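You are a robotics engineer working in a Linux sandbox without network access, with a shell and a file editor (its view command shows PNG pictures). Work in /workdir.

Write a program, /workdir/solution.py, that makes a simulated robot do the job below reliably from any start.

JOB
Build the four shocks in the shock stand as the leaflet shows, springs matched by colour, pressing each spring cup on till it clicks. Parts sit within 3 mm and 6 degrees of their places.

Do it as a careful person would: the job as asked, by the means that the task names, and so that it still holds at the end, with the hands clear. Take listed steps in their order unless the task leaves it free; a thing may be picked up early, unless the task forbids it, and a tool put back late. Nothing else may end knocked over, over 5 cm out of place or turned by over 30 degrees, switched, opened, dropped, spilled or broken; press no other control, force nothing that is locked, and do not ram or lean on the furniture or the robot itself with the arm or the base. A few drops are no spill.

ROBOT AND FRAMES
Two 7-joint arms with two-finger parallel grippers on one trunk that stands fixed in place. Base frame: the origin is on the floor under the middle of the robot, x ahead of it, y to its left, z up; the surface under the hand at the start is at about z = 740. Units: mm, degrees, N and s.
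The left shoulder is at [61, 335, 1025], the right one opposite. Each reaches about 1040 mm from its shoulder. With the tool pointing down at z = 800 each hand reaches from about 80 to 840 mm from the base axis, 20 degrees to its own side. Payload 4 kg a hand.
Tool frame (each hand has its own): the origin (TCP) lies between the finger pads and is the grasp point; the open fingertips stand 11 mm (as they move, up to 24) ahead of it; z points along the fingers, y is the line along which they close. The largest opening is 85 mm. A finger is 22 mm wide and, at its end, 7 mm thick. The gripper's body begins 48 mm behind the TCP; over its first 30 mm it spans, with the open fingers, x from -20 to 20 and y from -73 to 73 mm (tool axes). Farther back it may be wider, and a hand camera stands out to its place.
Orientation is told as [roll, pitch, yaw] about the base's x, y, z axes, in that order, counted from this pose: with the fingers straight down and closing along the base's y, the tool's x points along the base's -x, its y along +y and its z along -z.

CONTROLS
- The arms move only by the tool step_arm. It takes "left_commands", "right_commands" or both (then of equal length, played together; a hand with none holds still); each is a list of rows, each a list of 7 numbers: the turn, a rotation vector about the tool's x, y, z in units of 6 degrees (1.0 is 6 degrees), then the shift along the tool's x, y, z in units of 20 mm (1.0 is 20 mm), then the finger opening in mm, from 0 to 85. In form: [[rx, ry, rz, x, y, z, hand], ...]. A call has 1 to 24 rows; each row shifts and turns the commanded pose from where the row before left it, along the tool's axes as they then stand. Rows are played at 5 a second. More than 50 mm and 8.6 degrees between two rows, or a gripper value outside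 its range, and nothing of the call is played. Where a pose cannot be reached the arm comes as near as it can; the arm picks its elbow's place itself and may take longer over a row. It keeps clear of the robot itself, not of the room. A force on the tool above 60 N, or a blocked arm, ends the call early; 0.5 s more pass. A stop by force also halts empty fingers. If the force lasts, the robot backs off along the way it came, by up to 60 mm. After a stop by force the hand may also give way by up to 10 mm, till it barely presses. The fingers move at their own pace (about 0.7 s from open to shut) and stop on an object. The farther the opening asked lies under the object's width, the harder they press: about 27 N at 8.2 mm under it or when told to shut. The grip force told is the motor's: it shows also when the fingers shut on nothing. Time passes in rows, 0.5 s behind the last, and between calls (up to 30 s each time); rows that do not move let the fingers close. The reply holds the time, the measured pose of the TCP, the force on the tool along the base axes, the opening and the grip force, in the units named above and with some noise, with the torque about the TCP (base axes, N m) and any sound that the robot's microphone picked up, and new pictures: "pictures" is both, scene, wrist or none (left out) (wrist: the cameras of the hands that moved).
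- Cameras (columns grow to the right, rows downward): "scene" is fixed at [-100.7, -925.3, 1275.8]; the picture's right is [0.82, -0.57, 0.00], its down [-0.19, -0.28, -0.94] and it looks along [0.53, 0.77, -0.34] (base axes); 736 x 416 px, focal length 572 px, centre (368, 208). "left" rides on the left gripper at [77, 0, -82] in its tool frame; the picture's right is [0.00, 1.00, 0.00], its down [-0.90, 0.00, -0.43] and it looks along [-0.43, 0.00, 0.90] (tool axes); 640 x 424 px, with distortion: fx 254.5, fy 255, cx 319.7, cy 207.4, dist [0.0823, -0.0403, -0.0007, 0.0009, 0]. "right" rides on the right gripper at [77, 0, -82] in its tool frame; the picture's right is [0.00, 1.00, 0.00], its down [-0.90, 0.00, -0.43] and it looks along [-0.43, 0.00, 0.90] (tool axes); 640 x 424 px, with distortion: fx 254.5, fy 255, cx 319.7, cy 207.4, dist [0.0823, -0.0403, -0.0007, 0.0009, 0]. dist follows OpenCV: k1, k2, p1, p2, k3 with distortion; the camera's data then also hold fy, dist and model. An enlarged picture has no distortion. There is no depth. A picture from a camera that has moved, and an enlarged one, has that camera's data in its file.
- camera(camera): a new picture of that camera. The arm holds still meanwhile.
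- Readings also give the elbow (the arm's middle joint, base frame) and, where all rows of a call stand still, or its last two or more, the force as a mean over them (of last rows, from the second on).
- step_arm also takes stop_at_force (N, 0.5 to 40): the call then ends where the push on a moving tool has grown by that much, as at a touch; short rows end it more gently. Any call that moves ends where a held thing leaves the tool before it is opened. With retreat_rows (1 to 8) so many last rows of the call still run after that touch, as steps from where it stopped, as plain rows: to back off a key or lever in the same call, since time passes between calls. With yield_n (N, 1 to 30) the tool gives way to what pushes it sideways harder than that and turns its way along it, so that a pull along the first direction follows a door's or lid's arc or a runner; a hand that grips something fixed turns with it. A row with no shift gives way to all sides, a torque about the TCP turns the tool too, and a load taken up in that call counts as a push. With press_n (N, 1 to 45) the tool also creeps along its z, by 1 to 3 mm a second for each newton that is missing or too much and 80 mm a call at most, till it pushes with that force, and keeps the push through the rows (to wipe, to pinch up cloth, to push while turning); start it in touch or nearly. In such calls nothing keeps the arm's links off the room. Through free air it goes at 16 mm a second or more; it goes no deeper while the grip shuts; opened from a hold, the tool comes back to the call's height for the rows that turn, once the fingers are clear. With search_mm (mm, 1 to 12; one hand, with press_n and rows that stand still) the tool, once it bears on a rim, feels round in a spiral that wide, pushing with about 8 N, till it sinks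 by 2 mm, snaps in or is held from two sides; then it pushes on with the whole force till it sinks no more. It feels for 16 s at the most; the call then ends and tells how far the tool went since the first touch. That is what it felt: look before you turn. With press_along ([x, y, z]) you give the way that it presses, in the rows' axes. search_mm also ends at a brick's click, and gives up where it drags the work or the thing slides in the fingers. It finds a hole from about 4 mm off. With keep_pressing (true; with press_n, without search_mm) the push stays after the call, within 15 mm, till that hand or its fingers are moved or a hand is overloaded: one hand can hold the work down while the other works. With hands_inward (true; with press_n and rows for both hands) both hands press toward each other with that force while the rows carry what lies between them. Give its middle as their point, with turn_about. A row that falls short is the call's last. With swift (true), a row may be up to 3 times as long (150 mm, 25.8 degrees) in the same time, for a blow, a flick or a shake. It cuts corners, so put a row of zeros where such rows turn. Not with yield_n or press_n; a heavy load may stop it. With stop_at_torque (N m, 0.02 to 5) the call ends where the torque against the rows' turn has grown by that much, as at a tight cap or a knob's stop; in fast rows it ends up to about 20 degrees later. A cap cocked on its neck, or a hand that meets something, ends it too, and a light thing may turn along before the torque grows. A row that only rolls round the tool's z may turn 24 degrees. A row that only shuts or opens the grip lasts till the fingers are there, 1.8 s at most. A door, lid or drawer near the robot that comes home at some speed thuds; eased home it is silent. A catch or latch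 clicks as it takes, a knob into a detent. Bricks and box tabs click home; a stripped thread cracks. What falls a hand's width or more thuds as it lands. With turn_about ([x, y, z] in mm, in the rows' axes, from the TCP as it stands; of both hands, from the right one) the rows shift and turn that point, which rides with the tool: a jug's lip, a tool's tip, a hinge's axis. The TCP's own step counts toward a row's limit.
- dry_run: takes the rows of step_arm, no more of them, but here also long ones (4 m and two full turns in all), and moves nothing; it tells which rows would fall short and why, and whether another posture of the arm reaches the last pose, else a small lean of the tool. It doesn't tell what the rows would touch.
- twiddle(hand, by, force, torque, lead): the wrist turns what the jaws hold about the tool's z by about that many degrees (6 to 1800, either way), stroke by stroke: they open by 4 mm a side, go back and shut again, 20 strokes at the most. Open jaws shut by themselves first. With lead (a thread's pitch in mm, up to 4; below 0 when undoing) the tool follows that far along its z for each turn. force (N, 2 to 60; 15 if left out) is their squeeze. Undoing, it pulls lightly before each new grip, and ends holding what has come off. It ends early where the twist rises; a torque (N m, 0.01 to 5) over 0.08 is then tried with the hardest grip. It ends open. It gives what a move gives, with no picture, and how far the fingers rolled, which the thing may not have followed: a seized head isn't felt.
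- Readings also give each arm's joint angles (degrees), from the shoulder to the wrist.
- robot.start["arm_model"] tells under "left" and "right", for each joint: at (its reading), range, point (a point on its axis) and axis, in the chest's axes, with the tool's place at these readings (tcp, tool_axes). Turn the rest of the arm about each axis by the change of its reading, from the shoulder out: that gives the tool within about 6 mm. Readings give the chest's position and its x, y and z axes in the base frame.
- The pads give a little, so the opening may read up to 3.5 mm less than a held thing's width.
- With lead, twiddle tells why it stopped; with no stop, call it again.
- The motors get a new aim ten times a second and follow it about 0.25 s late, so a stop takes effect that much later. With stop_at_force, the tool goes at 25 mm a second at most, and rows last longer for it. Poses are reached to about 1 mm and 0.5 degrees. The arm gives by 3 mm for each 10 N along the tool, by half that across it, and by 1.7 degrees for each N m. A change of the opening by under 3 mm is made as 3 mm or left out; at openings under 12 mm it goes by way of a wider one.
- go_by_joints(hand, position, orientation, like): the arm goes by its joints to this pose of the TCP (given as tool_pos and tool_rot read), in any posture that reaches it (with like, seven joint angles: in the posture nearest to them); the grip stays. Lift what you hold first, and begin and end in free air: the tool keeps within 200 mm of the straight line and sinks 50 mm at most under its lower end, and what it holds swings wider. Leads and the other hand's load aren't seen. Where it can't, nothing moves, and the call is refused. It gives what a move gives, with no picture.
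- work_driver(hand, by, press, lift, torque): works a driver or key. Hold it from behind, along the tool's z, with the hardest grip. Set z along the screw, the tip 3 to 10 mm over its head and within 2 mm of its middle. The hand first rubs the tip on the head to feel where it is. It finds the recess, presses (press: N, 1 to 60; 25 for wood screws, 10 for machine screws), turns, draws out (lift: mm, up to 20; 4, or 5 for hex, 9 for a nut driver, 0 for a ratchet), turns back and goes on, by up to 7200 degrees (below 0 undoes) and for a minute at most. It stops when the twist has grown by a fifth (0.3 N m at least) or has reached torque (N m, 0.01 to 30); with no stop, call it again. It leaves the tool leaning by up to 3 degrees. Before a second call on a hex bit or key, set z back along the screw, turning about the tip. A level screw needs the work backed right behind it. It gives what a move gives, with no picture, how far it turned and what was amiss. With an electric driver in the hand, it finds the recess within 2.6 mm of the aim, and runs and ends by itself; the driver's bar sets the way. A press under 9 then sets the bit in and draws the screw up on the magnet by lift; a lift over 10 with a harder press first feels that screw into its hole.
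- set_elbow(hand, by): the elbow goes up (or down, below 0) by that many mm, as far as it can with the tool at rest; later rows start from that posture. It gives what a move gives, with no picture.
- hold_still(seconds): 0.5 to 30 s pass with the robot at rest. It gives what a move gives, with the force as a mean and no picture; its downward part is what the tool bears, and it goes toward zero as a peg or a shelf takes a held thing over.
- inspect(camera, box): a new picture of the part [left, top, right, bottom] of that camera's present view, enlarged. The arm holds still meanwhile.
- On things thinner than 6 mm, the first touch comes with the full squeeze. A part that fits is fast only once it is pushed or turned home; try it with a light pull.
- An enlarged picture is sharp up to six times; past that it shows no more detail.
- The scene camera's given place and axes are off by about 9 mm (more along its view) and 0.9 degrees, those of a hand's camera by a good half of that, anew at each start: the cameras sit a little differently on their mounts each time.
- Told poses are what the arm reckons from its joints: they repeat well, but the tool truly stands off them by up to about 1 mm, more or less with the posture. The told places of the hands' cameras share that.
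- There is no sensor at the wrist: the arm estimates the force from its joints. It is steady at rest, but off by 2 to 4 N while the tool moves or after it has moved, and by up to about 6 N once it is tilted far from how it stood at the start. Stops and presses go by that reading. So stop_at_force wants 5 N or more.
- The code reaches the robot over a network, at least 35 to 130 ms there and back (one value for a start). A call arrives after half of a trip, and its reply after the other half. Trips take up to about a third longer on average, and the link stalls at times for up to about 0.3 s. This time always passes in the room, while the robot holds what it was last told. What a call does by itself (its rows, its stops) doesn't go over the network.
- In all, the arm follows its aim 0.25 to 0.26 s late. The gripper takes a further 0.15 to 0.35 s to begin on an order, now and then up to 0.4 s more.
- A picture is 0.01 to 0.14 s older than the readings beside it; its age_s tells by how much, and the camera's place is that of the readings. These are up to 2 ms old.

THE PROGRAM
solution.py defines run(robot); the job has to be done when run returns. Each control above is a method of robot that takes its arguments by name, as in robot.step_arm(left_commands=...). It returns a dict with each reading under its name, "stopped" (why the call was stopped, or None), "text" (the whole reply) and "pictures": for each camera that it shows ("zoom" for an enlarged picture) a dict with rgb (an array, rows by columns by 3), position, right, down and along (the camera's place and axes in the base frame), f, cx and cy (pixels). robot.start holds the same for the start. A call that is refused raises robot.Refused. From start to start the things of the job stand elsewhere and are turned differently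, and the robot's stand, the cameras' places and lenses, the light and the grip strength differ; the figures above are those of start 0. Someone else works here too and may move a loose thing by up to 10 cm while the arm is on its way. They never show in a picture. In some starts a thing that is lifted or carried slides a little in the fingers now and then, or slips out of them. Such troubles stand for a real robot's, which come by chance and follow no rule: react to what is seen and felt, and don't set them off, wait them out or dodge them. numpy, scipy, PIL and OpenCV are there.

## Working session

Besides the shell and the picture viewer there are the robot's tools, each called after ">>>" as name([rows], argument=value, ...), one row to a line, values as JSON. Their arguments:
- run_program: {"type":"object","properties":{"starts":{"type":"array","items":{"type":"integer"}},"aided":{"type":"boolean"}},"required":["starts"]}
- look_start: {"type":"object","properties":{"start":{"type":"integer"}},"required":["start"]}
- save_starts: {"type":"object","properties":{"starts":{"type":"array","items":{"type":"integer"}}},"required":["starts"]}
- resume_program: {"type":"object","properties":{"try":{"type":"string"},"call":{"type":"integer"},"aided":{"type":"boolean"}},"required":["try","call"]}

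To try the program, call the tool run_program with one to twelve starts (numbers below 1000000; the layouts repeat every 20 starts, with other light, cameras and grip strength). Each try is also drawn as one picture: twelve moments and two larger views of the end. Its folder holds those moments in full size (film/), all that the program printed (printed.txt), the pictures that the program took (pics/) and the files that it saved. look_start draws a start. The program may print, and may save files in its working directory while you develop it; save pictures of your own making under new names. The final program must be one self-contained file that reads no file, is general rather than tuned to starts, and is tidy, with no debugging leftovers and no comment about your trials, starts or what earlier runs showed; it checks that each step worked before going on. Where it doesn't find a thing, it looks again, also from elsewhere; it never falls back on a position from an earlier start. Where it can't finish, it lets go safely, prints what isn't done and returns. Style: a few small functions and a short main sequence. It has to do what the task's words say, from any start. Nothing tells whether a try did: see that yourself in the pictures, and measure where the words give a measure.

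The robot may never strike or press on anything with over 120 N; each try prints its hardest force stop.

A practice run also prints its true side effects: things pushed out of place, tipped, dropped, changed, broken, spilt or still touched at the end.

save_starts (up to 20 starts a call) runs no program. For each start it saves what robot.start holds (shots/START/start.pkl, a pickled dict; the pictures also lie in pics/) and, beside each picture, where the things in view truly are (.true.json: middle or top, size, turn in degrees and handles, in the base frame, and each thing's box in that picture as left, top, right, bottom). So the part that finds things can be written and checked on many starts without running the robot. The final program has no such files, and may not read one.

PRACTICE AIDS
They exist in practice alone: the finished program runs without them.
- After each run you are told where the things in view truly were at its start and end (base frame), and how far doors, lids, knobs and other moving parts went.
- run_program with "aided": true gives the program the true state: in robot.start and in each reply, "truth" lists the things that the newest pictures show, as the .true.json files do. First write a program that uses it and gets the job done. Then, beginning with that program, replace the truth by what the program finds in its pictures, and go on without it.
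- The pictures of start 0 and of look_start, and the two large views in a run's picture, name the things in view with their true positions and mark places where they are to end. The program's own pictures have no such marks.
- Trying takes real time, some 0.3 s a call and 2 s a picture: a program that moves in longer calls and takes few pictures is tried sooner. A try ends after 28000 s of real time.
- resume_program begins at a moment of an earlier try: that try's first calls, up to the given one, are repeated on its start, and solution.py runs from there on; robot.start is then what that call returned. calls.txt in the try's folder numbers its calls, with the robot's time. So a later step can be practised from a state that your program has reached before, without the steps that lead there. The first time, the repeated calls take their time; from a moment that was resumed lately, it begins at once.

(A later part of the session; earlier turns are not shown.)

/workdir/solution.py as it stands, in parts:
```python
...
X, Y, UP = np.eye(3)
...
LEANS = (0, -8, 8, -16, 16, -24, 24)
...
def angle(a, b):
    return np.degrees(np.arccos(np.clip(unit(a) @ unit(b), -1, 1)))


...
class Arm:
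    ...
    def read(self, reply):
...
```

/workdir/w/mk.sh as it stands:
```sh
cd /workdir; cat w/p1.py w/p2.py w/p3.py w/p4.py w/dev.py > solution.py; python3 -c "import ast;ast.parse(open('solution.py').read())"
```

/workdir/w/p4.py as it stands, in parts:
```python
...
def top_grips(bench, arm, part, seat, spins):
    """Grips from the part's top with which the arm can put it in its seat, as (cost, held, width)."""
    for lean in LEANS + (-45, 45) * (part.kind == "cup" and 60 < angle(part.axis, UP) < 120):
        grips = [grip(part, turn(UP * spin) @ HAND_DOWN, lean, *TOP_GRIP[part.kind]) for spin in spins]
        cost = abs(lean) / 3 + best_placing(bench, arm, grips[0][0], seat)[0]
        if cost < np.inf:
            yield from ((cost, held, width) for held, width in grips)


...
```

```bash
cd /workdir/w; python3 - <<'E'
s=open('p4.py').read()
s=s.replace('''    for lean in LEANS + (-45, 45) * (part.kind == "cup" and 60 < angle(part.axis, UP) < 120):
''','''    on_side = part.kind == "cup" and 60 < angle(part.axis, UP) < 120
    for lean in (*LEANS, -45, 45) if on_side else LEANS:
''')
open('p4.py','w').write(s)
E
cat plan.py; time python3 plan.py 4 15 | tail -40; bash mk.sh; cat drop.py >> /workdir/solution.py; cat lg.py
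```

```text
import sys,pickle,time,json,glob
src=''.join(open('/workdir/w/'+f).read() for f in('p1.py','p2.py','p3.py','p4.py'))
exec(compile(src,'sol','exec'))
np.set_printoptions(precision=0,suppress=True,linewidth=200)
NAMES={'short shock':('shock','blue'),'long shock':('shock','orange'),'short coil':('spring','blue'),'long coil':('spring','orange'),'spring cup':('cup','dark')}
clutter=lambda *a:0
def room(arm,pos,rot,op,pts):
    b=arm.boxes(op);o=abs(((pts-pos)@rot)[:,None]-b[:,0])-b[:,1];return (np.linalg.norm(o.clip(0),axis=2)+o.max(2).clip(None,0)).min()
for i in map(int,sys.argv[1:]):
    class R: start=pickle.load(open(f'/workdir/shots/{i}/start.pkl','rb'))
    T={}
    for f in glob.glob(f'/workdir/shots/{i}/pics/*.true.json'):
        j=json.load(open(f))
        for t in (j if isinstance(j,list) else j['things']): T[t['name'],tuple(t['centre'])]=t
    B=Bench(R);lf=None
    for t in T.values():
        c=np.array(t['centre'],float)
        if 'stand' in t['name']: B.stand=Thing('stand','both',c-17*UP,turn(UP*t['yaw']))
        if 'leaflet' in t['name']: lf=np.array([(u,-96+.505*z,z-133) for u in range(-210,211,10) for z in range(0,266,10)])@turn(UP*(t['yaw'])).T+c
        for n,(k,col) in NAMES.items():
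            if n in t['name']:
                rot=turn(UP*(t['yaw']-90 if t['tilt']>45 else 180))@turn(Y*t['tilt']);B.loose.append(Thing(k,col,c-rot[:,2]*LENGTH[k,col]/2,rot,1))
    out=[]
    for seat in seats():
        P=[p for p in B.loose if (p.kind,p.colour)==(seat.kind,seat.colour)]
        if not P: out.append('MISSING');continue
        p=P[0];arm,end,held,w=best_pick(B,p,[],seat);pos,rot=hand_pose(end,held);B.loose.remove(p)
        obs=np.vstack([t.cloud() for t in B.loose+B.fixtures()])
        s='%s%s pick %s t%d w%d c%d lf%d'%(seat.kind[:2],seat.colour[0],arm.side[0],angle(rot[:,2],-UP),arm.winding(pos,rot),room(arm,pos,rot,w+14,obs),room(arm,pos,rot,w+14,lf))
        flag=min(room(arm,pos,rot,w+14,obs),room(arm,pos,rot,w+14,lf))<6 or angle(rot[:,2],-UP)>1
        arm.held=held;arm.width=w
        if held.axis[2]>-.7:
            part,h2,w2=best_handover(B,arm,seat);g=hand_pose(part,held);tk=B.other(arm);t=hand_pose(part,h2)
            lat=np.array(list(product(np.linspace(-1,1,9),repeat=3)));hand=np.vstack([m+h*lat for m,h in arm.boxes(w+14)])@g[1].T+g[0]
            s+=' | give t%d w%d take t%d w%d c%d'%(angle(g[1][:,2],-UP),arm.winding(*g),angle(t[1][:,2],-UP),tk.winding(*t),room(tk,*t,w2+24,hand));arm.held=None;arm=tk;held=h2
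            flag|=seat.kind=='spring' or (i==0)
        c,st=best_placing(B,arm,held,seat);pos,rot=hand_pose(B.in_base(st),held)
        obs=np.vstack([B.stand.cloud()]+[B.in_base(t).cloud() for t in B.built if t.pos[0]!=seat.pos[0]])
        s+=' | put %s t%d w%d c%d lf%d cost%.1f'%(arm.side[0],angle(rot[:,2],-UP),arm.winding(pos,rot),room(arm,pos,rot,TOP_GRIP[seat.kind][0]+14,obs),room(arm,pos,rot,40,lf),c)
        if flag or c>3 or room(arm,pos,rot,40,lf)<15: out.append(s)
        arm.held=None;B.built.append(seat)
    print(i,*out,sep='\n   ')
4
   shb pick l t0 w178 c4 lf114 | give t45 w130 take t45 w128 c30 | put r t0 w174 c67 lf92 cost0.1
   shb pick l t0 w198 c4 lf93 | give t45 w130 take t45 w128 c30 | put r t0 w179 c16 lf120 cost0.1
   sho pick l t0 w185 c5 lf98 | give t45 w130 take t45 w127 c48 | put r t0 w183 c17 lf156 cost0.1
   cud pick l t30 w233 c27 lf174 | put l t0 w149 c18 lf93 cost0.0
15
   shb pick l t0 w157 c5 lf93 | give t34 w130 take t39 w307 c24 | put r t15 w221 c67 lf152 cost1.1
   shb pick l t0 w175 c5 lf106 | give t45 w130 take t37 w128 c16 | put r t7 w38 c16 lf155 cost1.4
   sho pick l t0 w163 c5 lf93 | give t45 w129 take t37 w127 c34 | put r t7 w35 c17 lf160 cost1.5
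   spb pick r t7 w117 c12 lf159 | put r t7 w137 c14 lf117 cost0.2
   spo pick r t8 w126 c78 lf31 | give t52 w129 take t45 w159 c25 | put l t0 w152 c15 lf121 cost0.0
import sys,glob,re
d=glob.glob('/workdir/runs/'+sys.argv[1]+'*')[0];a=float(sys.argv[2]) if len(sys.argv)>2 else 0;b=float(sys.argv[3]) if len(sys.argv)>3 else 1e9
trav=len(sys.argv)>4;t=0;out=[];last=None
for l in open(d+'/log.txt'):
    l=l.rstrip();m=re.match(r'\s*(travel|feel|closed|DONE|!) ([\d.]+)',l)
    if m:t=float(m.group(2))
    if not a<=t<=b or (l.lstrip().startswith('travel') and not trav):continue
    m=re.match(r'\s*fit (\w+) (v\d+) \w+ \w+ ([\d.]+)',l)
    if m and last and last[:2]==m.groups()[:2]:
        if float(m.group(3))>float(last[2]): out[-1]=l+' *';last=m.groups()
        continue
    last=m.groups() if m else None;out.append(l)
for l in out: print(re.sub(r'\[ +','[',re.sub(r'(?<=\S)  +',' ',l))[:200])
real	0m17.822s
user	0m17.213s
sys	0m0.130s
```

```bash
cd /workdir/w; mkdir -p old; mv drop.py old/; bash mk.sh; grep -c "dropping" /workdir/solution.py
```

```text
0
```

>>> run_program(starts=[112,120,123,125,127,131,133,137,138,139,141,149], aided=true)

```text
start 112: the program ran to its end; ended at 964 s after 481 calls; force stops 0; side effects: none; picture: runs/012_start112/film.png
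truly, at the start (base frame, mm): shock stand middle [445.0, 128.0, 757.0], turned 170.0 degrees; short shock absorber middle [465.0, 462.0, 764.0], turned 76.0 degrees; long shock absorber middle [463.0, 415.0, 764.0], turned 76.0 degrees; long shock absorber middle [452.0, 371.0, 764.0], turned 76.0 degrees; short shock absorber middle [433.0, 328.0, 764.0], turned 76.0 degrees; long coil spring middle [508.0, 20.0, 752.0], turned -1.0 degrees; short coil spring middle [506.0, -102.0, 773.0], turned -96.0 degrees; short coil spring middle [527.0, -145.0, 773.0], turned -76.0 degrees; long coil spring middle [571.0, -210.0, 752.0], turned 80.0 degrees; spring cup middle [422.0, -19.0, 750.0], turned -177.0 degrees; spring cup middle [446.0, -96.0, 752.0], turned -96.0 degrees; spring cup middle [442.0, -141.0, 752.0], turned -96.0 degrees; spring cup middle [437.0, -187.0, 752.0], turned -96.0 degrees; peg board middle [474.0, -121.0, 751.0], turned -96.0 degrees; leaflet middle [698.0, 184.0, 873.0], turned -98.0 degrees; notched board middle [459.0, 393.0, 752.0], turned -104.0 degrees
truly, at the end (base frame, mm): shock stand middle [445.0, 128.0, 757.0], turned 170.0 degrees; short shock absorber middle [467.0, 124.0, 806.0], turned -11.0 degrees; long shock absorber middle [380.0, 140.0, 815.0], turned -9.0 degrees; long shock absorber middle [424.0, 131.0, 815.0], turned 0.0 degrees; short shock absorber middle [511.0, 115.0, 806.0], turned -10.0 degrees; long coil spring middle [380.0, 141.0, 820.0], turned -6.0 degrees; short coil spring middle [510.0, 116.0, 811.0], turned -152.0 degrees; short coil spring middle [466.0, 124.0, 811.0], turned -115.0 degrees; long coil spring middle [424.0, 130.0, 820.0], turned -177.0 degrees; spring cup middle [423.0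, -19.0, 750.0], turned -173.0 degrees; spring cup middle [451.0, -96.0, 752.0], turned -97.0 degrees; spring cup middle [511.0, 115.0, 845.0], turned -176.0 degrees; spring cup middle [440.0, -187.0, 752.0], turned -97.0 degrees; notched board middle [458.0, 392.0, 752.0], turned -104.0 degrees; sensor plug middle [584.0, 635.0, 746.0], turned 90.0 degrees; peg board middle [477.0, -122.0, 751.0], turned -96.0 degrees
764 Trying again: the cup did not click.
782 Trying again: the cup did not click.
799 Trying again: the cup did not click.
817 Trying again: the cup did not click.
835 Trying again: the cup did not click.
858 Trying again: the cup did not click.
875 Trying again: the cup did not click.
892 Trying again: the cup did not click.
910 Trying again: the cup did not click.
927 Trying again: the cup did not click.
944 Trying again: the cup did not click.
960 Trying again: the cup did not click.
960 Not done, 8 of 12 parts are in: a cup could not be put in.

start 120: the program ran to its end; ended at 1044 s after 429 calls; force stops 0; side effects: none; picture: runs/012_start120/film.png
truly, at the start (base frame, mm): shock stand middle [528.0, -6.0, 757.0], turned -146.0 degrees; short shock absorber middle [543.0, 375.0, 764.0], turned 94.0 degrees; long shock absorber middle [555.0, 329.0, 764.0], turned 94.0 degrees; long shock absorber middle [558.0, 283.0, 764.0], turned 94.0 degrees; short shock absorber middle [552.0, 237.0, 764.0], turned 94.0 degrees; long coil spring middle [553.0, -121.0, 782.0], turned -78.0 degrees; short coil spring middle [567.0, -175.0, 773.0], turned -106.0 degrees; short coil spring middle [546.0, -233.0, 773.0], turned -88.0 degrees; long coil spring middle [547.0, -279.0, 782.0], turned -88.0 degrees; spring cup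 middle [483.0, -143.0, 752.0], turned -88.0 degrees; spring cup middle [485.0, -189.0, 752.0], turned -88.0 degrees; spring cup middle [459.0, -229.0, 752.0], turned -176.0 degrees; spring cup middle [487.0, -281.0, 752.0], turned -88.0 degrees; peg board middle [515.0, -211.0, 751.0], turned -88.0 degrees; notched board middle [558.0, 306.0, 752.0], turned -86.0 degrees; leaflet middle [769.0, 60.0, 873.0], turned -89.0 degrees
truly, at the end (base frame, mm): shock stand middle [528.0, -6.0, 757.0], turned -146.0 degrees; short shock absorber middle [547.0, 7.0, 806.0], turned 38.0 degrees; long shock absorber middle [474.0, -43.0, 815.0], turned 37.0 degrees; long shock absorber middle [510.0, -18.0, 815.0], turned 36.0 degrees; short shock absorber middle [583.0, 31.0, 806.0], turned 29.0 degrees; long coil spring middle [475.0, -43.0, 820.0], turned -69.0 degrees; short coil spring middle [547.0, 7.0, 811.0], turned -102.0 degrees; short coil spring middle [582.0, 31.0, 811.0], turned -92.0 degrees; long coil spring middle [510.0, -19.0, 820.0], turned -60.0 degrees; spring cup middle [474.0, -43.0, 860.0], turned -152.0 degrees; spring cup middle [547.0, 7.0, 842.0], turned -80.0 degrees; spring cup middle [510.0, -18.0, 860.0], turned 142.0 degrees; spring cup middle [583.0, 31.0, 842.0], turned -113.0 degrees; notched board middle [558.0, 306.0, 752.0], turned -86.0 degrees; peg board middle [515.0, -211.0, 751.0], turned -88.0 degrees; sensor plug middle [634.0, 535.0, 746.0], turned 90.0 degrees

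start 123: the program ran to its end; ended at 1490 s after 572 calls; force stops 0; side effects: none; picture: runs/012_start123/film.png
truly, at the start (base frame, mm): shock stand middle [534.0, -8.0, 757.0], turned -58.0 degrees; short shock absorber middle [547.0, 322.0, 764.0], turned 87.0 degrees; long shock absorber middle [554.0, 276.0, 764.0], turned 87.0 degrees; long shock absorber middle [552.0, 230.0, 764.0], turned 87.0 degrees; short shock absorber middle [541.0, 184.0, 764.0], turned 87.0 degrees; long coil spring middle [565.0, -199.0, 782.0], turned -100.0 degrees; short coil spring middle [557.0, -244.0, 773.0], turned -100.0 degrees; short coil spring middle [549.0, -290.0, 773.0], turned -100.0 degrees; long coil spring middle [614.0, -346.0, 752.0], turned 83.0 degrees; spring cup middle [479.0, -167.0, 752.0], turned 23.0 degrees; spring cup middle [498.0, -234.0, 752.0], turned -100.0 degrees; spring cup middle [490.0, -280.0, 752.0], turned -100.0 degrees; spring cup middle [482.0, -325.0, 752.0], turned -100.0 degrees; peg board middle [524.0, -262.0, 751.0], turned -100.0 degrees; notched board middle [554.0, 253.0, 752.0], turned -93.0 degrees; leaflet middle [768.0, 29.0, 873.0], turned -90.0 degrees
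truly, at the end (base frame, mm): shock stand middle [534.0, -8.0, 757.0], turned -59.0 degrees; short shock absorber middle [500.0, 48.0, 806.0], turned -57.0 degrees; long shock absorber middle [568.0, -64.0, 815.0], turned -64.0 degrees; long shock absorber middle [545.0, -27.0, 815.0], turned -69.0 degrees; short shock absorber middle [523.0, 12.0, 806.0], turned -59.0 degrees; long coil spring middle [545.0, -26.0, 820.0], turned -52.0 degrees; short coil spring middle [523.0, 12.0, 811.0], turned -71.0 degrees; short coil spring middle [501.0, 49.0, 811.0], turned -51.0 degrees; long coil spring middle [568.0, -64.0, 820.0], turned 168.0 degrees; spring cup middle [500.0, 49.0, 845.0], turned -147.0 degrees; spring cup middle [496.0, -226.0, 752.0], turned -100.0 degrees; spring cup middle [488.0, -271.0, 752.0], turned -100.0 degrees; spring cup middle [481.0, -317.0, 752.0], turned -100.0 degrees; peg board middle [522.0, -255.0, 751.0], turned -100.0 degrees; notched board middle [555.0, 257.0, 752.0], turned -94.0 degrees; sensor plug middle [634.0, 485.0, 746.0], turned 90.0 degrees
730 Trying again: the fingers did not close on the shock.
1249 Trying again: the fingers did not close on the cup.
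1314 Trying again: the cup did not click.
1331 Trying again: the cup did not click.
1348 Trying again: the cup did not click.
1366 Trying again: the cup did not click.
1384 Trying again: the cup did not click.
1401 Trying again: the cup did not click.
1418 Trying again: the cup did not click.
1436 Trying again: the cup did not click.
1454 Trying again: the cup did not click.
1470 Trying again: the cup did not click.
1488 Trying again: the cup did not click.
1488 Not done, 8 of 12 parts are in: a cup could not be put in.

start 125: the program ran to its end; ended at 1137 s after 494 calls; force stops 0; side effects: none; picture: runs/012_start125/film.png
truly, at the start (base frame, mm): shock stand middle [552.0, -85.0, 757.0], turned 22.0 degrees; short shock absorber middle [525.0, 318.0, 764.0], turned 97.0 degrees; long shock absorber middle [540.0, 273.0, 764.0], turned 97.0 degrees; long shock absorber middle [546.0, 228.0, 764.0], turned 97.0 degrees; short shock absorber middle [543.0, 181.0, 764.0], turned 97.0 degrees; long coil spring middle [550.0, -201.0, 782.0], turned -90.0 degrees; short coil spring middle [550.0, -247.0, 773.0], turned -90.0 degrees; short coil spring middle [550.0, -293.0, 773.0], turned -90.0 degrees; long coil spring middle [550.0, -339.0, 782.0], turned -90.0 degrees; spring cup middle [506.0, -184.0, 752.0], turned -99.0 degrees; spring cup middle [490.0, -247.0, 752.0], turned -90.0 degrees; spring cup middle [490.0, -293.0, 752.0], turned -90.0 degrees; spring cup middle [490.0, -339.0, 752.0], turned -90.0 degrees; peg board middle [520.0, -270.0, 751.0], turned -90.0 degrees; notched board middle [544.0, 251.0, 752.0], turned -83.0 degrees; leaflet middle [783.0, -10.0, 873.0], turned -94.0 degrees
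truly, at the end (base frame, mm): shock stand middle [552.0, -85.0, 757.0], turned 22.0 degrees; short shock absorber middle [490.0, -109.0, 806.0], turned 21.0 degrees; long shock absorber middle [573.0, -77.0, 815.0], turned 12.0 degrees; long shock absorber middle [613.0, -60.0, 815.0], turned 18.0 degrees; short shock absorber middle [531.0, -92.0, 806.0], turned 21.0 degrees; long coil spring middle [614.0, -60.0, 820.0], turned -84.0 degrees; short coil spring middle [531.0, -92.0, 811.0], turned -105.0 degrees; short coil spring middle [490.0, -109.0, 811.0], turned -100.0 degrees; long coil spring middle [573.0, -77.0, 820.0], turned -67.0 degrees; spring cup middle [508.0, -183.0, 752.0], turned -99.0 degrees; spring cup middle [365.0, -74.0, 752.0], turned 0.0 degrees; spring cup middle [357.0, 106.0, 752.0], turned -122.0 degrees; spring cup middle [362.0, -51.0, 746.0], turned -102.0 degrees; peg board middle [522.0, -269.0, 751.0], turned -89.0 degrees; notched board middle [544.0, 251.0, 752.0], turned -83.0 degrees; sensor plug middle [634.0, 485.0, 746.0], turned 90.0 degrees
680 Trying again: the fingers did not close on the cup.
699 Trying again: the fingers did not close on the cup.
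718 Trying again: the fingers did not close on the cup.
737 Trying again: the fingers did not close on the cup.
806 Trying again: the fingers did not close on the cup.
827 Trying again: the fingers did not close on the cup.
848 Trying again: the fingers did not close on the cup.
865 Trying again: the fingers did not close on the cup.
948 Trying again: the fingers did not close on the cup.
968 Trying again: the fingers did not close on the cup.
989 Trying again: the fingers did not close on the cup.
1010 Trying again: the fingers did not close on the cup.
1114 Trying again: the fingers did not close on the cup.
1114 Not done, 8 of 12 parts are in: a cup could not be put in.

start 127: the program ran to its end; ended at 966 s after 463 calls; force stops 0; side effects: none; picture: runs/012_start127/film.png
truly, at the start (base frame, mm): shock stand middle [458.0, -45.0, 757.0], turned 66.0 degrees; short shock absorber middle [388.0, 306.0, 764.0], turned 87.0 degrees; long shock absorber middle [394.0, 259.0, 764.0], turned 87.0 degrees; long shock absorber middle [392.0, 213.0, 764.0], turned 87.0 degrees; short shock absorber middle [380.0, 168.0, 764.0], turned 87.0 degrees; long coil spring middle [501.0, -139.0, 752.0], turned -26.0 degrees; short coil spring middle [454.0, -246.0, 773.0], turned -93.0 degrees; short coil spring middle [451.0, -292.0, 773.0], turned -93.0 degrees; long coil spring middle [449.0, -338.0, 782.0], turned -93.0 degrees; spring cup middle [397.0, -197.0, 752.0], turned -93.0 degrees; spring cup middle [373.0, -236.0, 752.0], turned -93.0 degrees; spring cup middle [391.0, -288.0, 752.0], turned -93.0 degrees; spring cup middle [389.0, -334.0, 752.0], turned -93.0 degrees; peg board middle [423.0, -267.0, 751.0], turned -93.0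 degrees; leaflet middle [682.0, 25.0, 873.0], turned -98.0 degrees; notched board middle [394.0, 236.0, 752.0], turned -93.0 degrees
truly, at the end (base frame, mm): shock stand middle [458.0, -45.0, 757.0], turned 66.0 degrees; short shock absorber middle [449.0, -64.0, 806.0], turned -114.0 degrees; long shock absorber middle [485.0, 15.0, 815.0], turned 68.0 degrees; long shock absorber middle [467.0, -25.0, 815.0], turned 68.0 degrees; short shock absorber middle [431.0, -105.0, 806.0], turned -114.0 degrees; long coil spring middle [468.0, -25.0, 820.0], turned -6.0 degrees; short coil spring middle [450.0, -64.0, 811.0], turned -72.0 degrees; short coil spring middle [432.0, -106.0, 811.0], turned -96.0 degrees; long coil spring middle [486.0, 14.0, 820.0], turned -56.0 degrees; spring cup middle [398.0, -198.0, 752.0], turned -92.0 degrees; spring cup middle [376.0, -239.0, 752.0], turned -92.0 degrees; spring cup middle [432.0, -106.0, 845.0], turned -12.0 degrees; spring cup middle [390.0, -335.0, 752.0], turned -93.0 degrees; sensor plug middle [534.0, 485.0, 746.0], turned 90.0 degrees; peg board middle [424.0, -268.0, 751.0], turned -93.0 degrees; sensor plug middle [534.0, 527.0, 746.0], turned 90.0 degrees
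761 Trying again: the cup did not click.
781 Trying again: the cup did not click.
798 Trying again: the cup did not click.
817 Trying again: the cup did not click.
835 Trying again: the cup did not click.
855 Trying again: the cup did not click.
873 Trying again: the cup did not click.
890 Trying again: the cup did not click.
908 Trying again: the cup did not click.
927 Trying again: the cup did not click.
945 Trying again: the cup did not click.
963 Trying again: the cup did not click.
963 Not done, 8 of 12 parts are in: a cup could not be put in.

start 131: the program ran to its end; ended at 1027 s after 487 calls; force stops 0; side effects: none; picture: runs/012_start131/film.png
truly, at the start (base frame, mm): shock stand middle [381.0, -6.0, 757.0], turned 17.0 degrees; short shock absorber middle [403.0, 313.0, 764.0], turned 92.0 degrees; long shock absorber middle [414.0, 267.0, 764.0], turned 92.0 degrees; long shock absorber middle [416.0, 221.0, 764.0], turned 92.0 degrees; short shock absorber middle [409.0, 175.0, 764.0], turned 92.0 degrees; long coil spring middle [446.0, -137.0, 752.0], turned 175.0 degrees; short coil spring middle [456.0, -254.0, 773.0], turned -95.0 degrees; short coil spring middle [453.0, -300.0, 773.0], turned -95.0 degrees; long coil spring middle [524.0, -334.0, 752.0], turned -90.0 degrees; spring cup middle [400.0, -203.0, 752.0], turned -95.0 degrees; spring cup middle [397.0, -249.0, 752.0], turned -95.0 degrees; spring cup middle [393.0, -295.0, 752.0], turned -95.0 degrees; spring cup middle [389.0, -341.0, 752.0], turned -95.0 degrees; leaflet middle [681.0, 8.0, 873.0], turned -108.0 degrees; peg board middle [425.0, -275.0, 751.0], turned -95.0 degrees; notched board middle [416.0, 244.0, 752.0], turned -88.0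 degrees
truly, at the end (base frame, mm): shock stand middle [381.0, -6.0, 757.0], turned 17.0 degrees; short shock absorber middle [319.0, -26.0, 806.0], turned 20.0 degrees; long shock absorber middle [403.0, 0.0, 815.0], turned 20.0 degrees; long shock absorber middle [444.0, 14.0, 815.0], turned 21.0 degrees; short shock absorber middle [360.0, -12.0, 806.0], turned 23.0 degrees; long coil spring middle [403.0, 0.0, 820.0], turned 122.0 degrees; short coil spring middle [318.0, -26.0, 811.0], turned -76.0 degrees; short coil spring middle [361.0, -12.0, 811.0], turned -85.0 degrees; long coil spring middle [444.0, 13.0, 820.0], turned -61.0 degrees; spring cup middle [400.0, -203.0, 752.0], turned -95.0 degrees; spring cup middle [397.0, -249.0, 752.0], turned -95.0 degrees; spring cup middle [319.0, -26.0, 845.0], turned 110.0 degrees; spring cup middle [389.0, -341.0, 752.0], turned -95.0 degrees; sensor plug middle [534.0, 485.0, 746.0], turned 90.0 degrees; peg board middle [425.0, -275.0, 751.0], turned -95.0 degrees; sensor plug middle [534.0, 527.0, 746.0], turned 90.0 degrees
839 Trying again: the cup did not click.
858 Trying again: the cup did not click.
874 Trying again: the cup did not click.
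891 Trying again: the cup did not click.
908 Trying again: the cup did not click.
924 Trying again: the cup did not click.
941 Trying again: the cup did not click.
958 Trying again: the cup did not click.
974 Trying again: the cup did not click.
991 Trying again: the cup did not click.
1007 Trying again: the cup did not click.
1024 Trying again: the cup did not click.
1024 Not done, 8 of 12 parts are in: a cup could not be put in.

start 133: the program ran to its end; ended at 1156 s after 548 calls; force stops 0; side effects: none; picture: runs/012_start133/film.png
truly, at the start (base frame, mm): shock stand middle [426.0, -2.0, 757.0], turned 55.0 degrees; short shock absorber middle [490.0, 381.0, 764.0], turned 88.0 degrees; long shock absorber middle [497.0, 334.0, 764.0], turned 88.0 degrees; long shock absorber middle [495.0, 289.0, 764.0], turned 88.0 degrees; short shock absorber middle [484.0, 243.0, 764.0], turned 88.0 degrees; long coil spring middle [500.0, -151.0, 782.0], turned -90.0 degrees; short coil spring middle [500.0, -197.0, 773.0], turned -90.0 degrees; short coil spring middle [500.0, -243.0, 773.0], turned -90.0 degrees; long coil spring middle [574.0, -282.0, 752.0], turned -89.0 degrees; spring cup middle [398.0, -180.0, 748.0], turned -156.0 degrees; spring cup middle [440.0, -197.0, 752.0], turned -90.0 degrees; spring cup middle [456.0, -245.0, 752.0], turned 4.0 degrees; spring cup middle [440.0, -289.0, 752.0], turned -90.0 degrees; peg board middle [470.0, -220.0, 751.0], turned -90.0 degrees; leaflet middle [706.0, 43.0, 873.0], turned -91.0 degrees; notched board middle [497.0, 311.0, 752.0], turned -92.0 degrees
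truly, at the end (base frame, mm): shock stand middle [426.0, -2.0, 757.0], turned 55.0 degrees; short shock absorber middle [389.0, -55.0, 806.0], turned 55.0 degrees; long shock absorber middle [464.0, 53.0, 815.0], turned 59.0 degrees; long shock absorber middle [439.0, 16.0, 815.0], turned 56.0 degrees; short shock absorber middle [414.0, -19.0, 806.0], turned 57.0 degrees; long coil spring middle [465.0, 53.0, 820.0], turned -62.0 degrees; short coil spring middle [389.0, -55.0, 811.0], turned -89.0 degrees; short coil spring middle [414.0, -20.0, 811.0], turned -60.0 degrees; long coil spring middle [439.0, 15.0, 820.0], turned -18.0 degrees; spring cup middle [570.0, -98.0, 746.0], turned 144.0 degrees; spring cup middle [440.0, -199.0, 752.0], turned -89.0 degrees; spring cup middle [414.0, -19.0, 845.0], turned -5.0 degrees; spring cup middle [389.0, -55.0, 842.0], turned -122.0 degrees; notched board middle [497.0, 311.0, 752.0], turned -92.0 degrees; sensor plug middle [584.0, 535.0, 746.0], turned 90.0 degrees; peg board middle [471.0, -220.0, 751.0], turned -89.0 degrees
747 Trying again: the fingers did not close on the cup.
789 Trying again: the part left the fingers.
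881 Trying again: the fingers met something beside the cup.
982 Trying again: the cup did not click.
1000 Trying again: the cup did not click.
1016 Trying again: the cup did not click.
1033 Trying again: the cup did not click.
1050 Trying again: the cup did not click.
1067 Trying again: the cup did not click.
1084 Trying again: the cup did not click.
1101 Trying again: the cup did not click.
1118 Trying again: the cup did not click.
1136 Trying again: the cup did not click.
1153 Trying again: the cup did not click.
1153 Not done, 9 of 12 parts are in: a cup could not be put in.

start 137: the program ran to its end; ended at 1054 s after 508 calls; force stops 0; side effects: none; picture: runs/012_start137/film.png
truly, at the start (base frame, mm): shock stand middle [458.0, 95.0, 757.0], turned -103.0 degrees; short shock absorber middle [399.0, 412.0, 764.0], turned 77.0 degrees; long shock absorber middle [397.0, 366.0, 764.0], turned 77.0 degrees; long shock absorber middle [387.0, 321.0, 764.0], turned 77.0 degrees; short shock absorber middle [368.0, 278.0, 764.0], turned 77.0 degrees; long coil spring middle [481.0, -72.0, 782.0], turned -175.0 degrees; short coil spring middle [468.0, -138.0, 773.0], turned -109.0 degrees; short coil spring middle [453.0, -182.0, 773.0], turned -109.0 degrees; long coil spring middle [436.0, -292.0, 752.0], turned -19.0 degrees; spring cup middle [427.0, -75.0, 752.0], turned -109.0 degrees; spring cup middle [412.0, -119.0, 752.0], turned -109.0 degrees; spring cup middle [414.0, -166.0, 752.0], turned 116.0 degrees; spring cup middle [382.0, -206.0, 752.0], turned -109.0 degrees; leaflet middle [670.0, 131.0, 873.0], turned -84.0 degrees; peg board middle [432.0, -150.0, 751.0], turned -109.0 degrees; notched board middle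 [393.0, 343.0, 752.0], turned -103.0 degrees
truly, at the end (base frame, mm): shock stand middle [458.0, 95.0, 757.0], turned -103.0 degrees; short shock absorber middle [474.0, 159.0, 806.0], turned 78.0 degrees; long shock absorber middle [453.0, 73.0, 815.0], turned -102.0 degrees; long shock absorber middle [442.0, 30.0, 815.0], turned -99.0 degrees; short shock absorber middle [462.0, 117.0, 806.0], turned 76.0 degrees; long coil spring middle [442.0, 31.0, 820.0], turned -158.0 degrees; short coil spring middle [473.0, 159.0, 811.0], turned -86.0 degrees; short coil spring middle [462.0, 117.0, 811.0], turned -88.0 degrees; long coil spring middle [453.0, 72.0, 820.0], turned -58.0 degrees; spring cup middle [473.0, 159.0, 845.0], turned -155.0 degrees; spring cup middle [413.0, -118.0, 752.0], turned -109.0 degrees; spring cup middle [414.0, -165.0, 752.0], turned 115.0 degrees; spring cup middle [382.0, -205.0, 752.0], turned -109.0 degrees; notched board middle [393.0, 343.0, 752.0], turned -103.0 degrees; sensor plug middle [534.0, 585.0, 746.0], turned 90.0 degrees; sensor plug middle [534.0, 627.0, 746.0], turned 90.0 degrees
698 Trying again: the fingers did not close on the cup.
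722 Trying again: the fingers did not close on the cup.
746 Trying again: the fingers did not close on the cup.
768 Trying again: the fingers did not close on the cup.
808 Trying again: the cup is no longer where it was.
910 Trying again: the cup caught on the way to its seat.
936 Trying again: the cup caught on the way to its seat.
973 Trying again: the cup did not click.
990 Trying again: the cup did not click.
1014 Trying again: the cup did not click.
1031 Trying again: the cup did not click.
1052 Trying again: the cup did not click.
1052 Not done, 8 of 12 parts are in: a cup could not be put in.

start 138: the program ran to its end; ended at 1023 s after 502 calls; force stops 0; side effects: none; picture: runs/012_start138/film.png
truly, at the start (base frame, mm): shock stand middle [525.0, 16.0, 757.0], turned 149.0 degrees; short shock absorber middle [522.0, 311.0, 764.0], turned 86.0 degrees; long shock absorber middle [527.0, 264.0, 764.0], turned 86.0 degrees; long shock absorber middle [524.0, 219.0, 764.0], turned 86.0 degrees; short shock absorber middle [512.0, 173.0, 764.0], turned 86.0 degrees; long coil spring middle [556.0, -180.0, 782.0], turned 62.0 degrees; short coil spring middle [550.0, -247.0, 773.0], turned -90.0 degrees; short coil spring middle [572.0, -300.0, 773.0], turned 139.0 degrees; long coil spring middle [543.0, -425.0, 752.0], turned 180.0 degrees; spring cup middle [490.0, -201.0, 752.0], turned -90.0 degrees; spring cup middle [490.0, -247.0, 752.0], turned -90.0 degrees; spring cup middle [490.0, -293.0, 752.0], turned -90.0 degrees; spring cup middle [490.0, -339.0, 752.0], turned -90.0 degrees; peg board middle [520.0, -270.0, 751.0], turned -90.0 degrees; notched board middle [527.0, 241.0, 752.0], turned -94.0 degrees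; leaflet middle [773.0, 4.0, 873.0], turned -98.0 degrees
truly, at the end (base frame, mm): shock stand middle [525.0, 16.0, 757.0], turned 149.0 degrees; short shock absorber middle [582.0, -19.0, 806.0], turned -31.0 degrees; long shock absorber middle [507.0, 27.0, 815.0], turned -34.0 degrees; long shock absorber middle [470.0, 50.0, 815.0], turned -33.0 degrees; short shock absorber middle [545.0, 5.0, 806.0], turned -31.0 degrees; long coil spring middle [508.0, 26.0, 820.0], turned 133.0 degrees; short coil spring middle [583.0, -19.0, 811.0], turned -16.0 degrees; short coil spring middle [545.0, 5.0, 811.0], turned -135.0 degrees; long coil spring middle [470.0, 49.0, 820.0], turned 146.0 degrees; spring cup middle [490.0, -201.0, 752.0], turned -90.0 degrees; spring cup middle [490.0, -247.0, 752.0], turned -90.0 degrees; spring cup middle [582.0, -19.0, 845.0], turned 64.0 degrees; spring cup middle [490.0, -339.0, 752.0], turned -90.0 degrees; peg board middle [520.0, -270.0, 751.0], turned -90.0 degrees; notched board middle [527.0, 242.0, 752.0], turned -94.0 degrees; sensor plug middle [634.0, 485.0, 746.0], turned 90.0 degrees
782 Trying again: the cup caught on the way to its seat.
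808 Trying again: the cup caught on the way to its seat.
834 Trying again: the cup caught on the way to its seat.
873 Trying again: the cup did not click.
891 Trying again: the cup did not click.
909 Trying again: the cup did not click.
927 Trying again: the cup did not click.
944 Trying again: the cup did not click.
965 Trying again: the cup did not click.
984 Trying again: the cup did not click.
1002 Trying again: the cup did not click.
1020 Trying again: the cup did not click.
1020 Not done, 8 of 12 parts are in: a cup could not be put in.

start 139: the program ran to its end; ended at 1094 s after 499 calls; force stops 0; side effects: spring cup on the floor; picture: runs/012_start139/film.png
truly, at the start (base frame, mm): shock stand middle [456.0, 46.0, 757.0], turned -41.0 degrees; short shock absorber middle [458.0, 354.0, 764.0], turned 76.0 degrees; long shock absorber middle [456.0, 308.0, 764.0], turned 76.0 degrees; long shock absorber middle [445.0, 263.0, 764.0], turned 76.0 degrees; short shock absorber middle [426.0, 220.0, 764.0], turned 76.0 degrees; long coil spring middle [530.0, -82.0, 752.0], turned -15.0 degrees; short coil spring middle [500.0, -199.0, 773.0], turned -93.0 degrees; short coil spring middle [498.0, -245.0, 773.0], turned -93.0 degrees; long coil spring middle [519.0, -292.0, 782.0], turned 45.0 degrees; spring cup middle [442.0, -151.0, 752.0], turned -93.0 degrees; spring cup middle [440.0, -197.0, 752.0], turned -93.0 degrees; spring cup middle [438.0, -243.0, 752.0], turned -93.0 degrees; spring cup middle [436.0, -288.0, 752.0], turned -93.0 degrees; peg board middle [469.0, -221.0, 751.0], turned -93.0 degrees; notched board middle [451.0, 285.0, 752.0], turned -104.0 degrees; leaflet middle [719.0, 15.0, 873.0],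 turned -84.0 degrees
truly, at the end (base frame, mm): shock stand middle [456.0, 46.0, 757.0], turned -41.0 degrees; short shock absorber middle [407.0, 90.0, 806.0], turned -40.0 degrees; long shock absorber middle [473.0, 32.0, 815.0], turned -41.0 degrees; long shock absorber middle [505.0, 3.0, 815.0], turned -36.0 degrees; short shock absorber middle [440.0, 62.0, 806.0], turned -41.0 degrees; long coil spring middle [506.0, 2.0, 820.0], turned 63.0 degrees; short coil spring middle [406.0, 90.0, 811.0], turned -29.0 degrees; short coil spring middle [440.0, 62.0, 811.0], turned -66.0 degrees; long coil spring middle [474.0, 32.0, 820.0], turned 122.0 degrees; spring cup middle [84.0, 849.0, 12.0], turned 152.0 degrees; spring cup middle [406.0, 90.0, 845.0], turned -177.0 degrees; spring cup middle [438.0, -244.0, 752.0], turned -92.0 degrees; spring cup middle [436.0, -290.0, 752.0], turned -92.0 degrees; notched board middle [451.0, 285.0, 752.0], turned -104.0 degrees; peg board middle [469.0, -223.0, 751.0], turned -92.0 degrees; sensor plug middle [585.0, 535.0, 746.0], turned 90.0 degrees
771 Trying again: the part left the fingers.
920 Trying again: the cup did not click.
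937 Trying again: the cup did not click.
954 Trying again: the cup did not click.
970 Trying again: the cup did not click.
987 Trying again: the cup did not click.
1005 Trying again: the cup did not click.
1022 Trying again: the cup did not click.
1039 Trying again: the cup did not click.
1057 Trying again: the cup did not click.
1074 Trying again: the cup did not click.
1091 Trying again: the cup did not click.
1091 Not done, 8 of 12 parts are in: a cup could not be put in.

start 141: the program ran to its end; ended at 1985 s after 735 calls; force stops 0; side effects: none; picture: runs/012_start141/film.png
truly, at the start (base frame, mm): shock stand middle [501.0, 20.0, 757.0], turned 45.0 degrees; short shock absorber middle [532.0, 362.0, 764.0], turned 102.0 degrees; long shock absorber middle [551.0, 319.0, 764.0], turned 102.0 degrees; long shock absorber middle [560.0, 274.0, 764.0], turned 102.0 degrees; short shock absorber middle [561.0, 227.0, 764.0], turned 102.0 degrees; long coil spring middle [550.0, -151.0, 782.0], turned -90.0 degrees; short coil spring middle [550.0, -197.0, 773.0], turned -90.0 degrees; short coil spring middle [550.0, -243.0, 773.0], turned -90.0 degrees; long coil spring middle [570.0, -359.0, 752.0], turned -1.0 degrees; spring cup middle [468.0, -128.0, 752.0], turned -139.0 degrees; spring cup middle [490.0, -197.0, 752.0], turned -90.0 degrees; spring cup middle [490.0, -243.0, 752.0], turned -90.0 degrees; spring cup middle [490.0, -289.0, 752.0], turned -90.0 degrees; peg board middle [520.0, -220.0, 751.0], turned -90.0 degrees; notched board middle [556.0, 297.0, 752.0], turned -78.0 degrees; leaflet middle [779.0, 54.0, 873.0], turned -89.0 degrees
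truly, at the end (base frame, mm): shock stand middle [501.0, 20.0, 757.0], turned 45.0 degrees; short shock absorber middle [454.0, -26.0, 806.0], turned 45.0 degrees; long shock absorber middle [517.0, 36.0, 815.0], turned 47.0 degrees; long shock absorber middle [549.0, 67.0, 815.0], turned 46.0 degrees; short shock absorber middle [486.0, 5.0, 806.0], turned 47.0 degrees; long coil spring middle [518.0, 36.0, 820.0], turned -167.0 degrees; short coil spring middle [453.0, -26.0, 811.0], turned -101.0 degrees; short coil spring middle [486.0, 6.0, 811.0], turned -65.0 degrees; long coil spring middle [549.0, 66.0, 820.0], turned -60.0 degrees; spring cup middle [454.0, -26.0, 842.0], turned -95.0 degrees; spring cup middle [517.0, 36.0, 860.0], turned -37.0 degrees; spring cup middle [486.0, 5.0, 842.0], turned -118.0 degrees; spring cup middle [402.0, 301.0, 746.0], turned 12.0 degrees; notched board middle [556.0, 297.0, 752.0], turned -78.0 degrees; peg board middle [519.0, -221.0, 751.0], turned -89.0 degrees; sensor plug middle [635.0, 535.0, 746.0], turned 90.0 degrees
994 Trying again: the cup caught on the way to its seat.
1021 Trying again: the cup caught on the way to its seat.
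1045 Trying again: the cup caught on the way to its seat.
1068 Trying again: the cup caught on the way to its seat.
1422 Trying again: the cup is no longer where it was.
1470 Trying again: the cup is no longer where it was.
1505 Trying again: the cup is no longer where it was.
1555 Trying again: the cup is no longer where it was.
1604 Trying again: the cup is no longer where it was.
1648 Trying again: the cup is no longer where it was.
1657 Trying again: a cup is out of reach.
1766 Trying again: the cup is no longer where it was.
1806 Trying again: the cup is no longer where it was.
1852 Trying again: the cup is no longer where it was.
1892 Trying again: the cup is no longer where it was.
1941 Trying again: the fingers met something beside the cup.
1979 Trying again: the cup is no longer where it was.
1979 Not done, 11 of 12 parts are in: a cup could not be put in.

start 149: the program crashed; ended at 821 s after 354 calls; force stops 0; side effects: spring cup is still touched; picture: runs/012_start149/film.png
truly, at the start (base frame, mm): shock stand middle [430.0, 27.0, 757.0], turned 152.0 degrees; short shock absorber middle [480.0, 365.0, 764.0], turned 92.0 degrees; long shock absorber middle [490.0, 320.0, 764.0], turned 92.0 degrees; long shock absorber middle [491.0, 274.0, 764.0], turned 92.0 degrees; short shock absorber middle [484.0, 227.0, 764.0], turned 92.0 degrees; long coil spring middle [521.0, -84.0, 752.0], turned -179.0 degrees; short coil spring middle [512.0, -176.0, 773.0], turned -50.0 degrees; short coil spring middle [500.0, -243.0, 773.0], turned -90.0 degrees; long coil spring middle [500.0, -289.0, 782.0], turned -90.0 degrees; spring cup middle [400.0, -150.0, 750.0], turned 37.0 degrees; spring cup middle [440.0, -197.0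, 752.0], turned -90.0 degrees; spring cup middle [440.0, -243.0, 752.0], turned -90.0 degrees; spring cup middle [440.0, -289.0, 752.0], turned -90.0 degrees; peg board middle [470.0, -220.0, 751.0], turned -90.0 degrees; leaflet middle [721.0, 111.0, 873.0], turned -96.0 degrees; notched board middle [492.0, 297.0, 752.0], turned -88.0 degrees
truly, at the end (base frame, mm): shock stand middle [430.0, 27.0, 757.0], turned 152.0 degrees; short shock absorber middle [488.0, -4.0, 806.0], turned -28.0 degrees; long shock absorber middle [411.0, 38.0, 815.0], turned -29.0 degrees; long shock absorber middle [371.0, 58.0, 815.0], turned -30.0 degrees; short shock absorber middle [450.0, 17.0, 806.0], turned -28.0 degrees; long coil spring middle [371.0, 59.0, 820.0], turned 164.0 degrees; short coil spring middle [450.0, 17.0, 811.0], turned 15.0 degrees; short coil spring middle [489.0, -4.0, 811.0], turned -52.0 degrees; long coil spring middle [411.0, 39.0, 820.0], turned -5.0 degrees; spring cup middle [393.0, -75.0, 746.0], turned 20.0 degrees; spring cup middle [430.0, -5.0, 967.0], turned -174.0 degrees; spring cup middle [440.0, -243.0, 752.0], turned -90.0 degrees; spring cup middle [440.0, -289.0, 752.0], turned -90.0 degrees; peg board middle [470.0, -220.0, 751.0], turned -90.0 degrees; notched board middle [492.0, 296.0, 752.0], turned -88.0 degrees; leaflet middle [721.0, 111.0, 873.0], turned -96.0 degrees
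718 Trying again: the fingers did not close on the cup.
765 Trying again: the fingers did not close on the cup.
814 Trying again: the fingers did not close on the cup.
Traceback (most recent call last):
  File "solution.py", line 1066, in run
    install(bench, seat)
    ~~~~~~~^^^^^^^^^^^^^
  File "solution.py", line 1126, in g
    t=_t.process_time();r=f(*a,**k);after(r,_t.process_time()-t,*a);return r
                          ~^^^^^^^^
  File "solution.py", line 1052, in install
    put(bench, fetch(bench, seat), seat)
               ~~~~~^^^^^^^^^^^^^
  File "solution.py", line 1035, in fetch
    return bench.use(arm) if arm.held.axis[2] < -0.55 else hand_over(bench, bench.use(arm), seat)
                                                           ~~~~~~~~~^^^^^^^^^^^^^^^^^^^^^^^^^^^^^
  File "solution.py", line 904, in hand_over
    giver.travel(*hand_pose(part, giver.held))
    ~~~~~~~~~~~~^^^^^^^^^^^^^^^^^^^^^^^^^^^^^^
  File "solution.py", line 1110, in _tr
    w=s.winding(pos,rot);_travel(s,pos,rot);print('        travel',_T[0],s.side,pos,'w%d D%d lean%d'%(w,s.stretch(pos,rot),angle(rot[:,2],-UP)),'q',np.round(s.joints).astype(int))
                         ~~~~~~~^^^^^^^^^^^
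  File "solution.py", line 534, in travel
    self.play([(self.pos + s * (pos - self.pos), turn(tilt + s * lean) @ hand_down(yaw + s * spin))
    ~~~~~~~~~^^^^^^^^^^^^^^^^^^^^^^^^^^^^^^^^^^^^^^^^^^^^^^^^^^^^^^^^^^^^^^^^^^^^^^^^^^^^^^^^^^^^^^
  File "solution.py", line 511, in play
    reply = self.read(self.robot.step_arm(**{self.side + "_commands": rows[first:first + 24]}, **stops))
                      ~~~~~~~~~~~~~~~~~~~^^^^^^^^^^^^^^^^^^^^^^^^^^^^^^^^^^^^^^^^^^^^^^^^^^^^^^^^^^^^^^
Refused: row 1 steps farther than a row can; nothing moved
```

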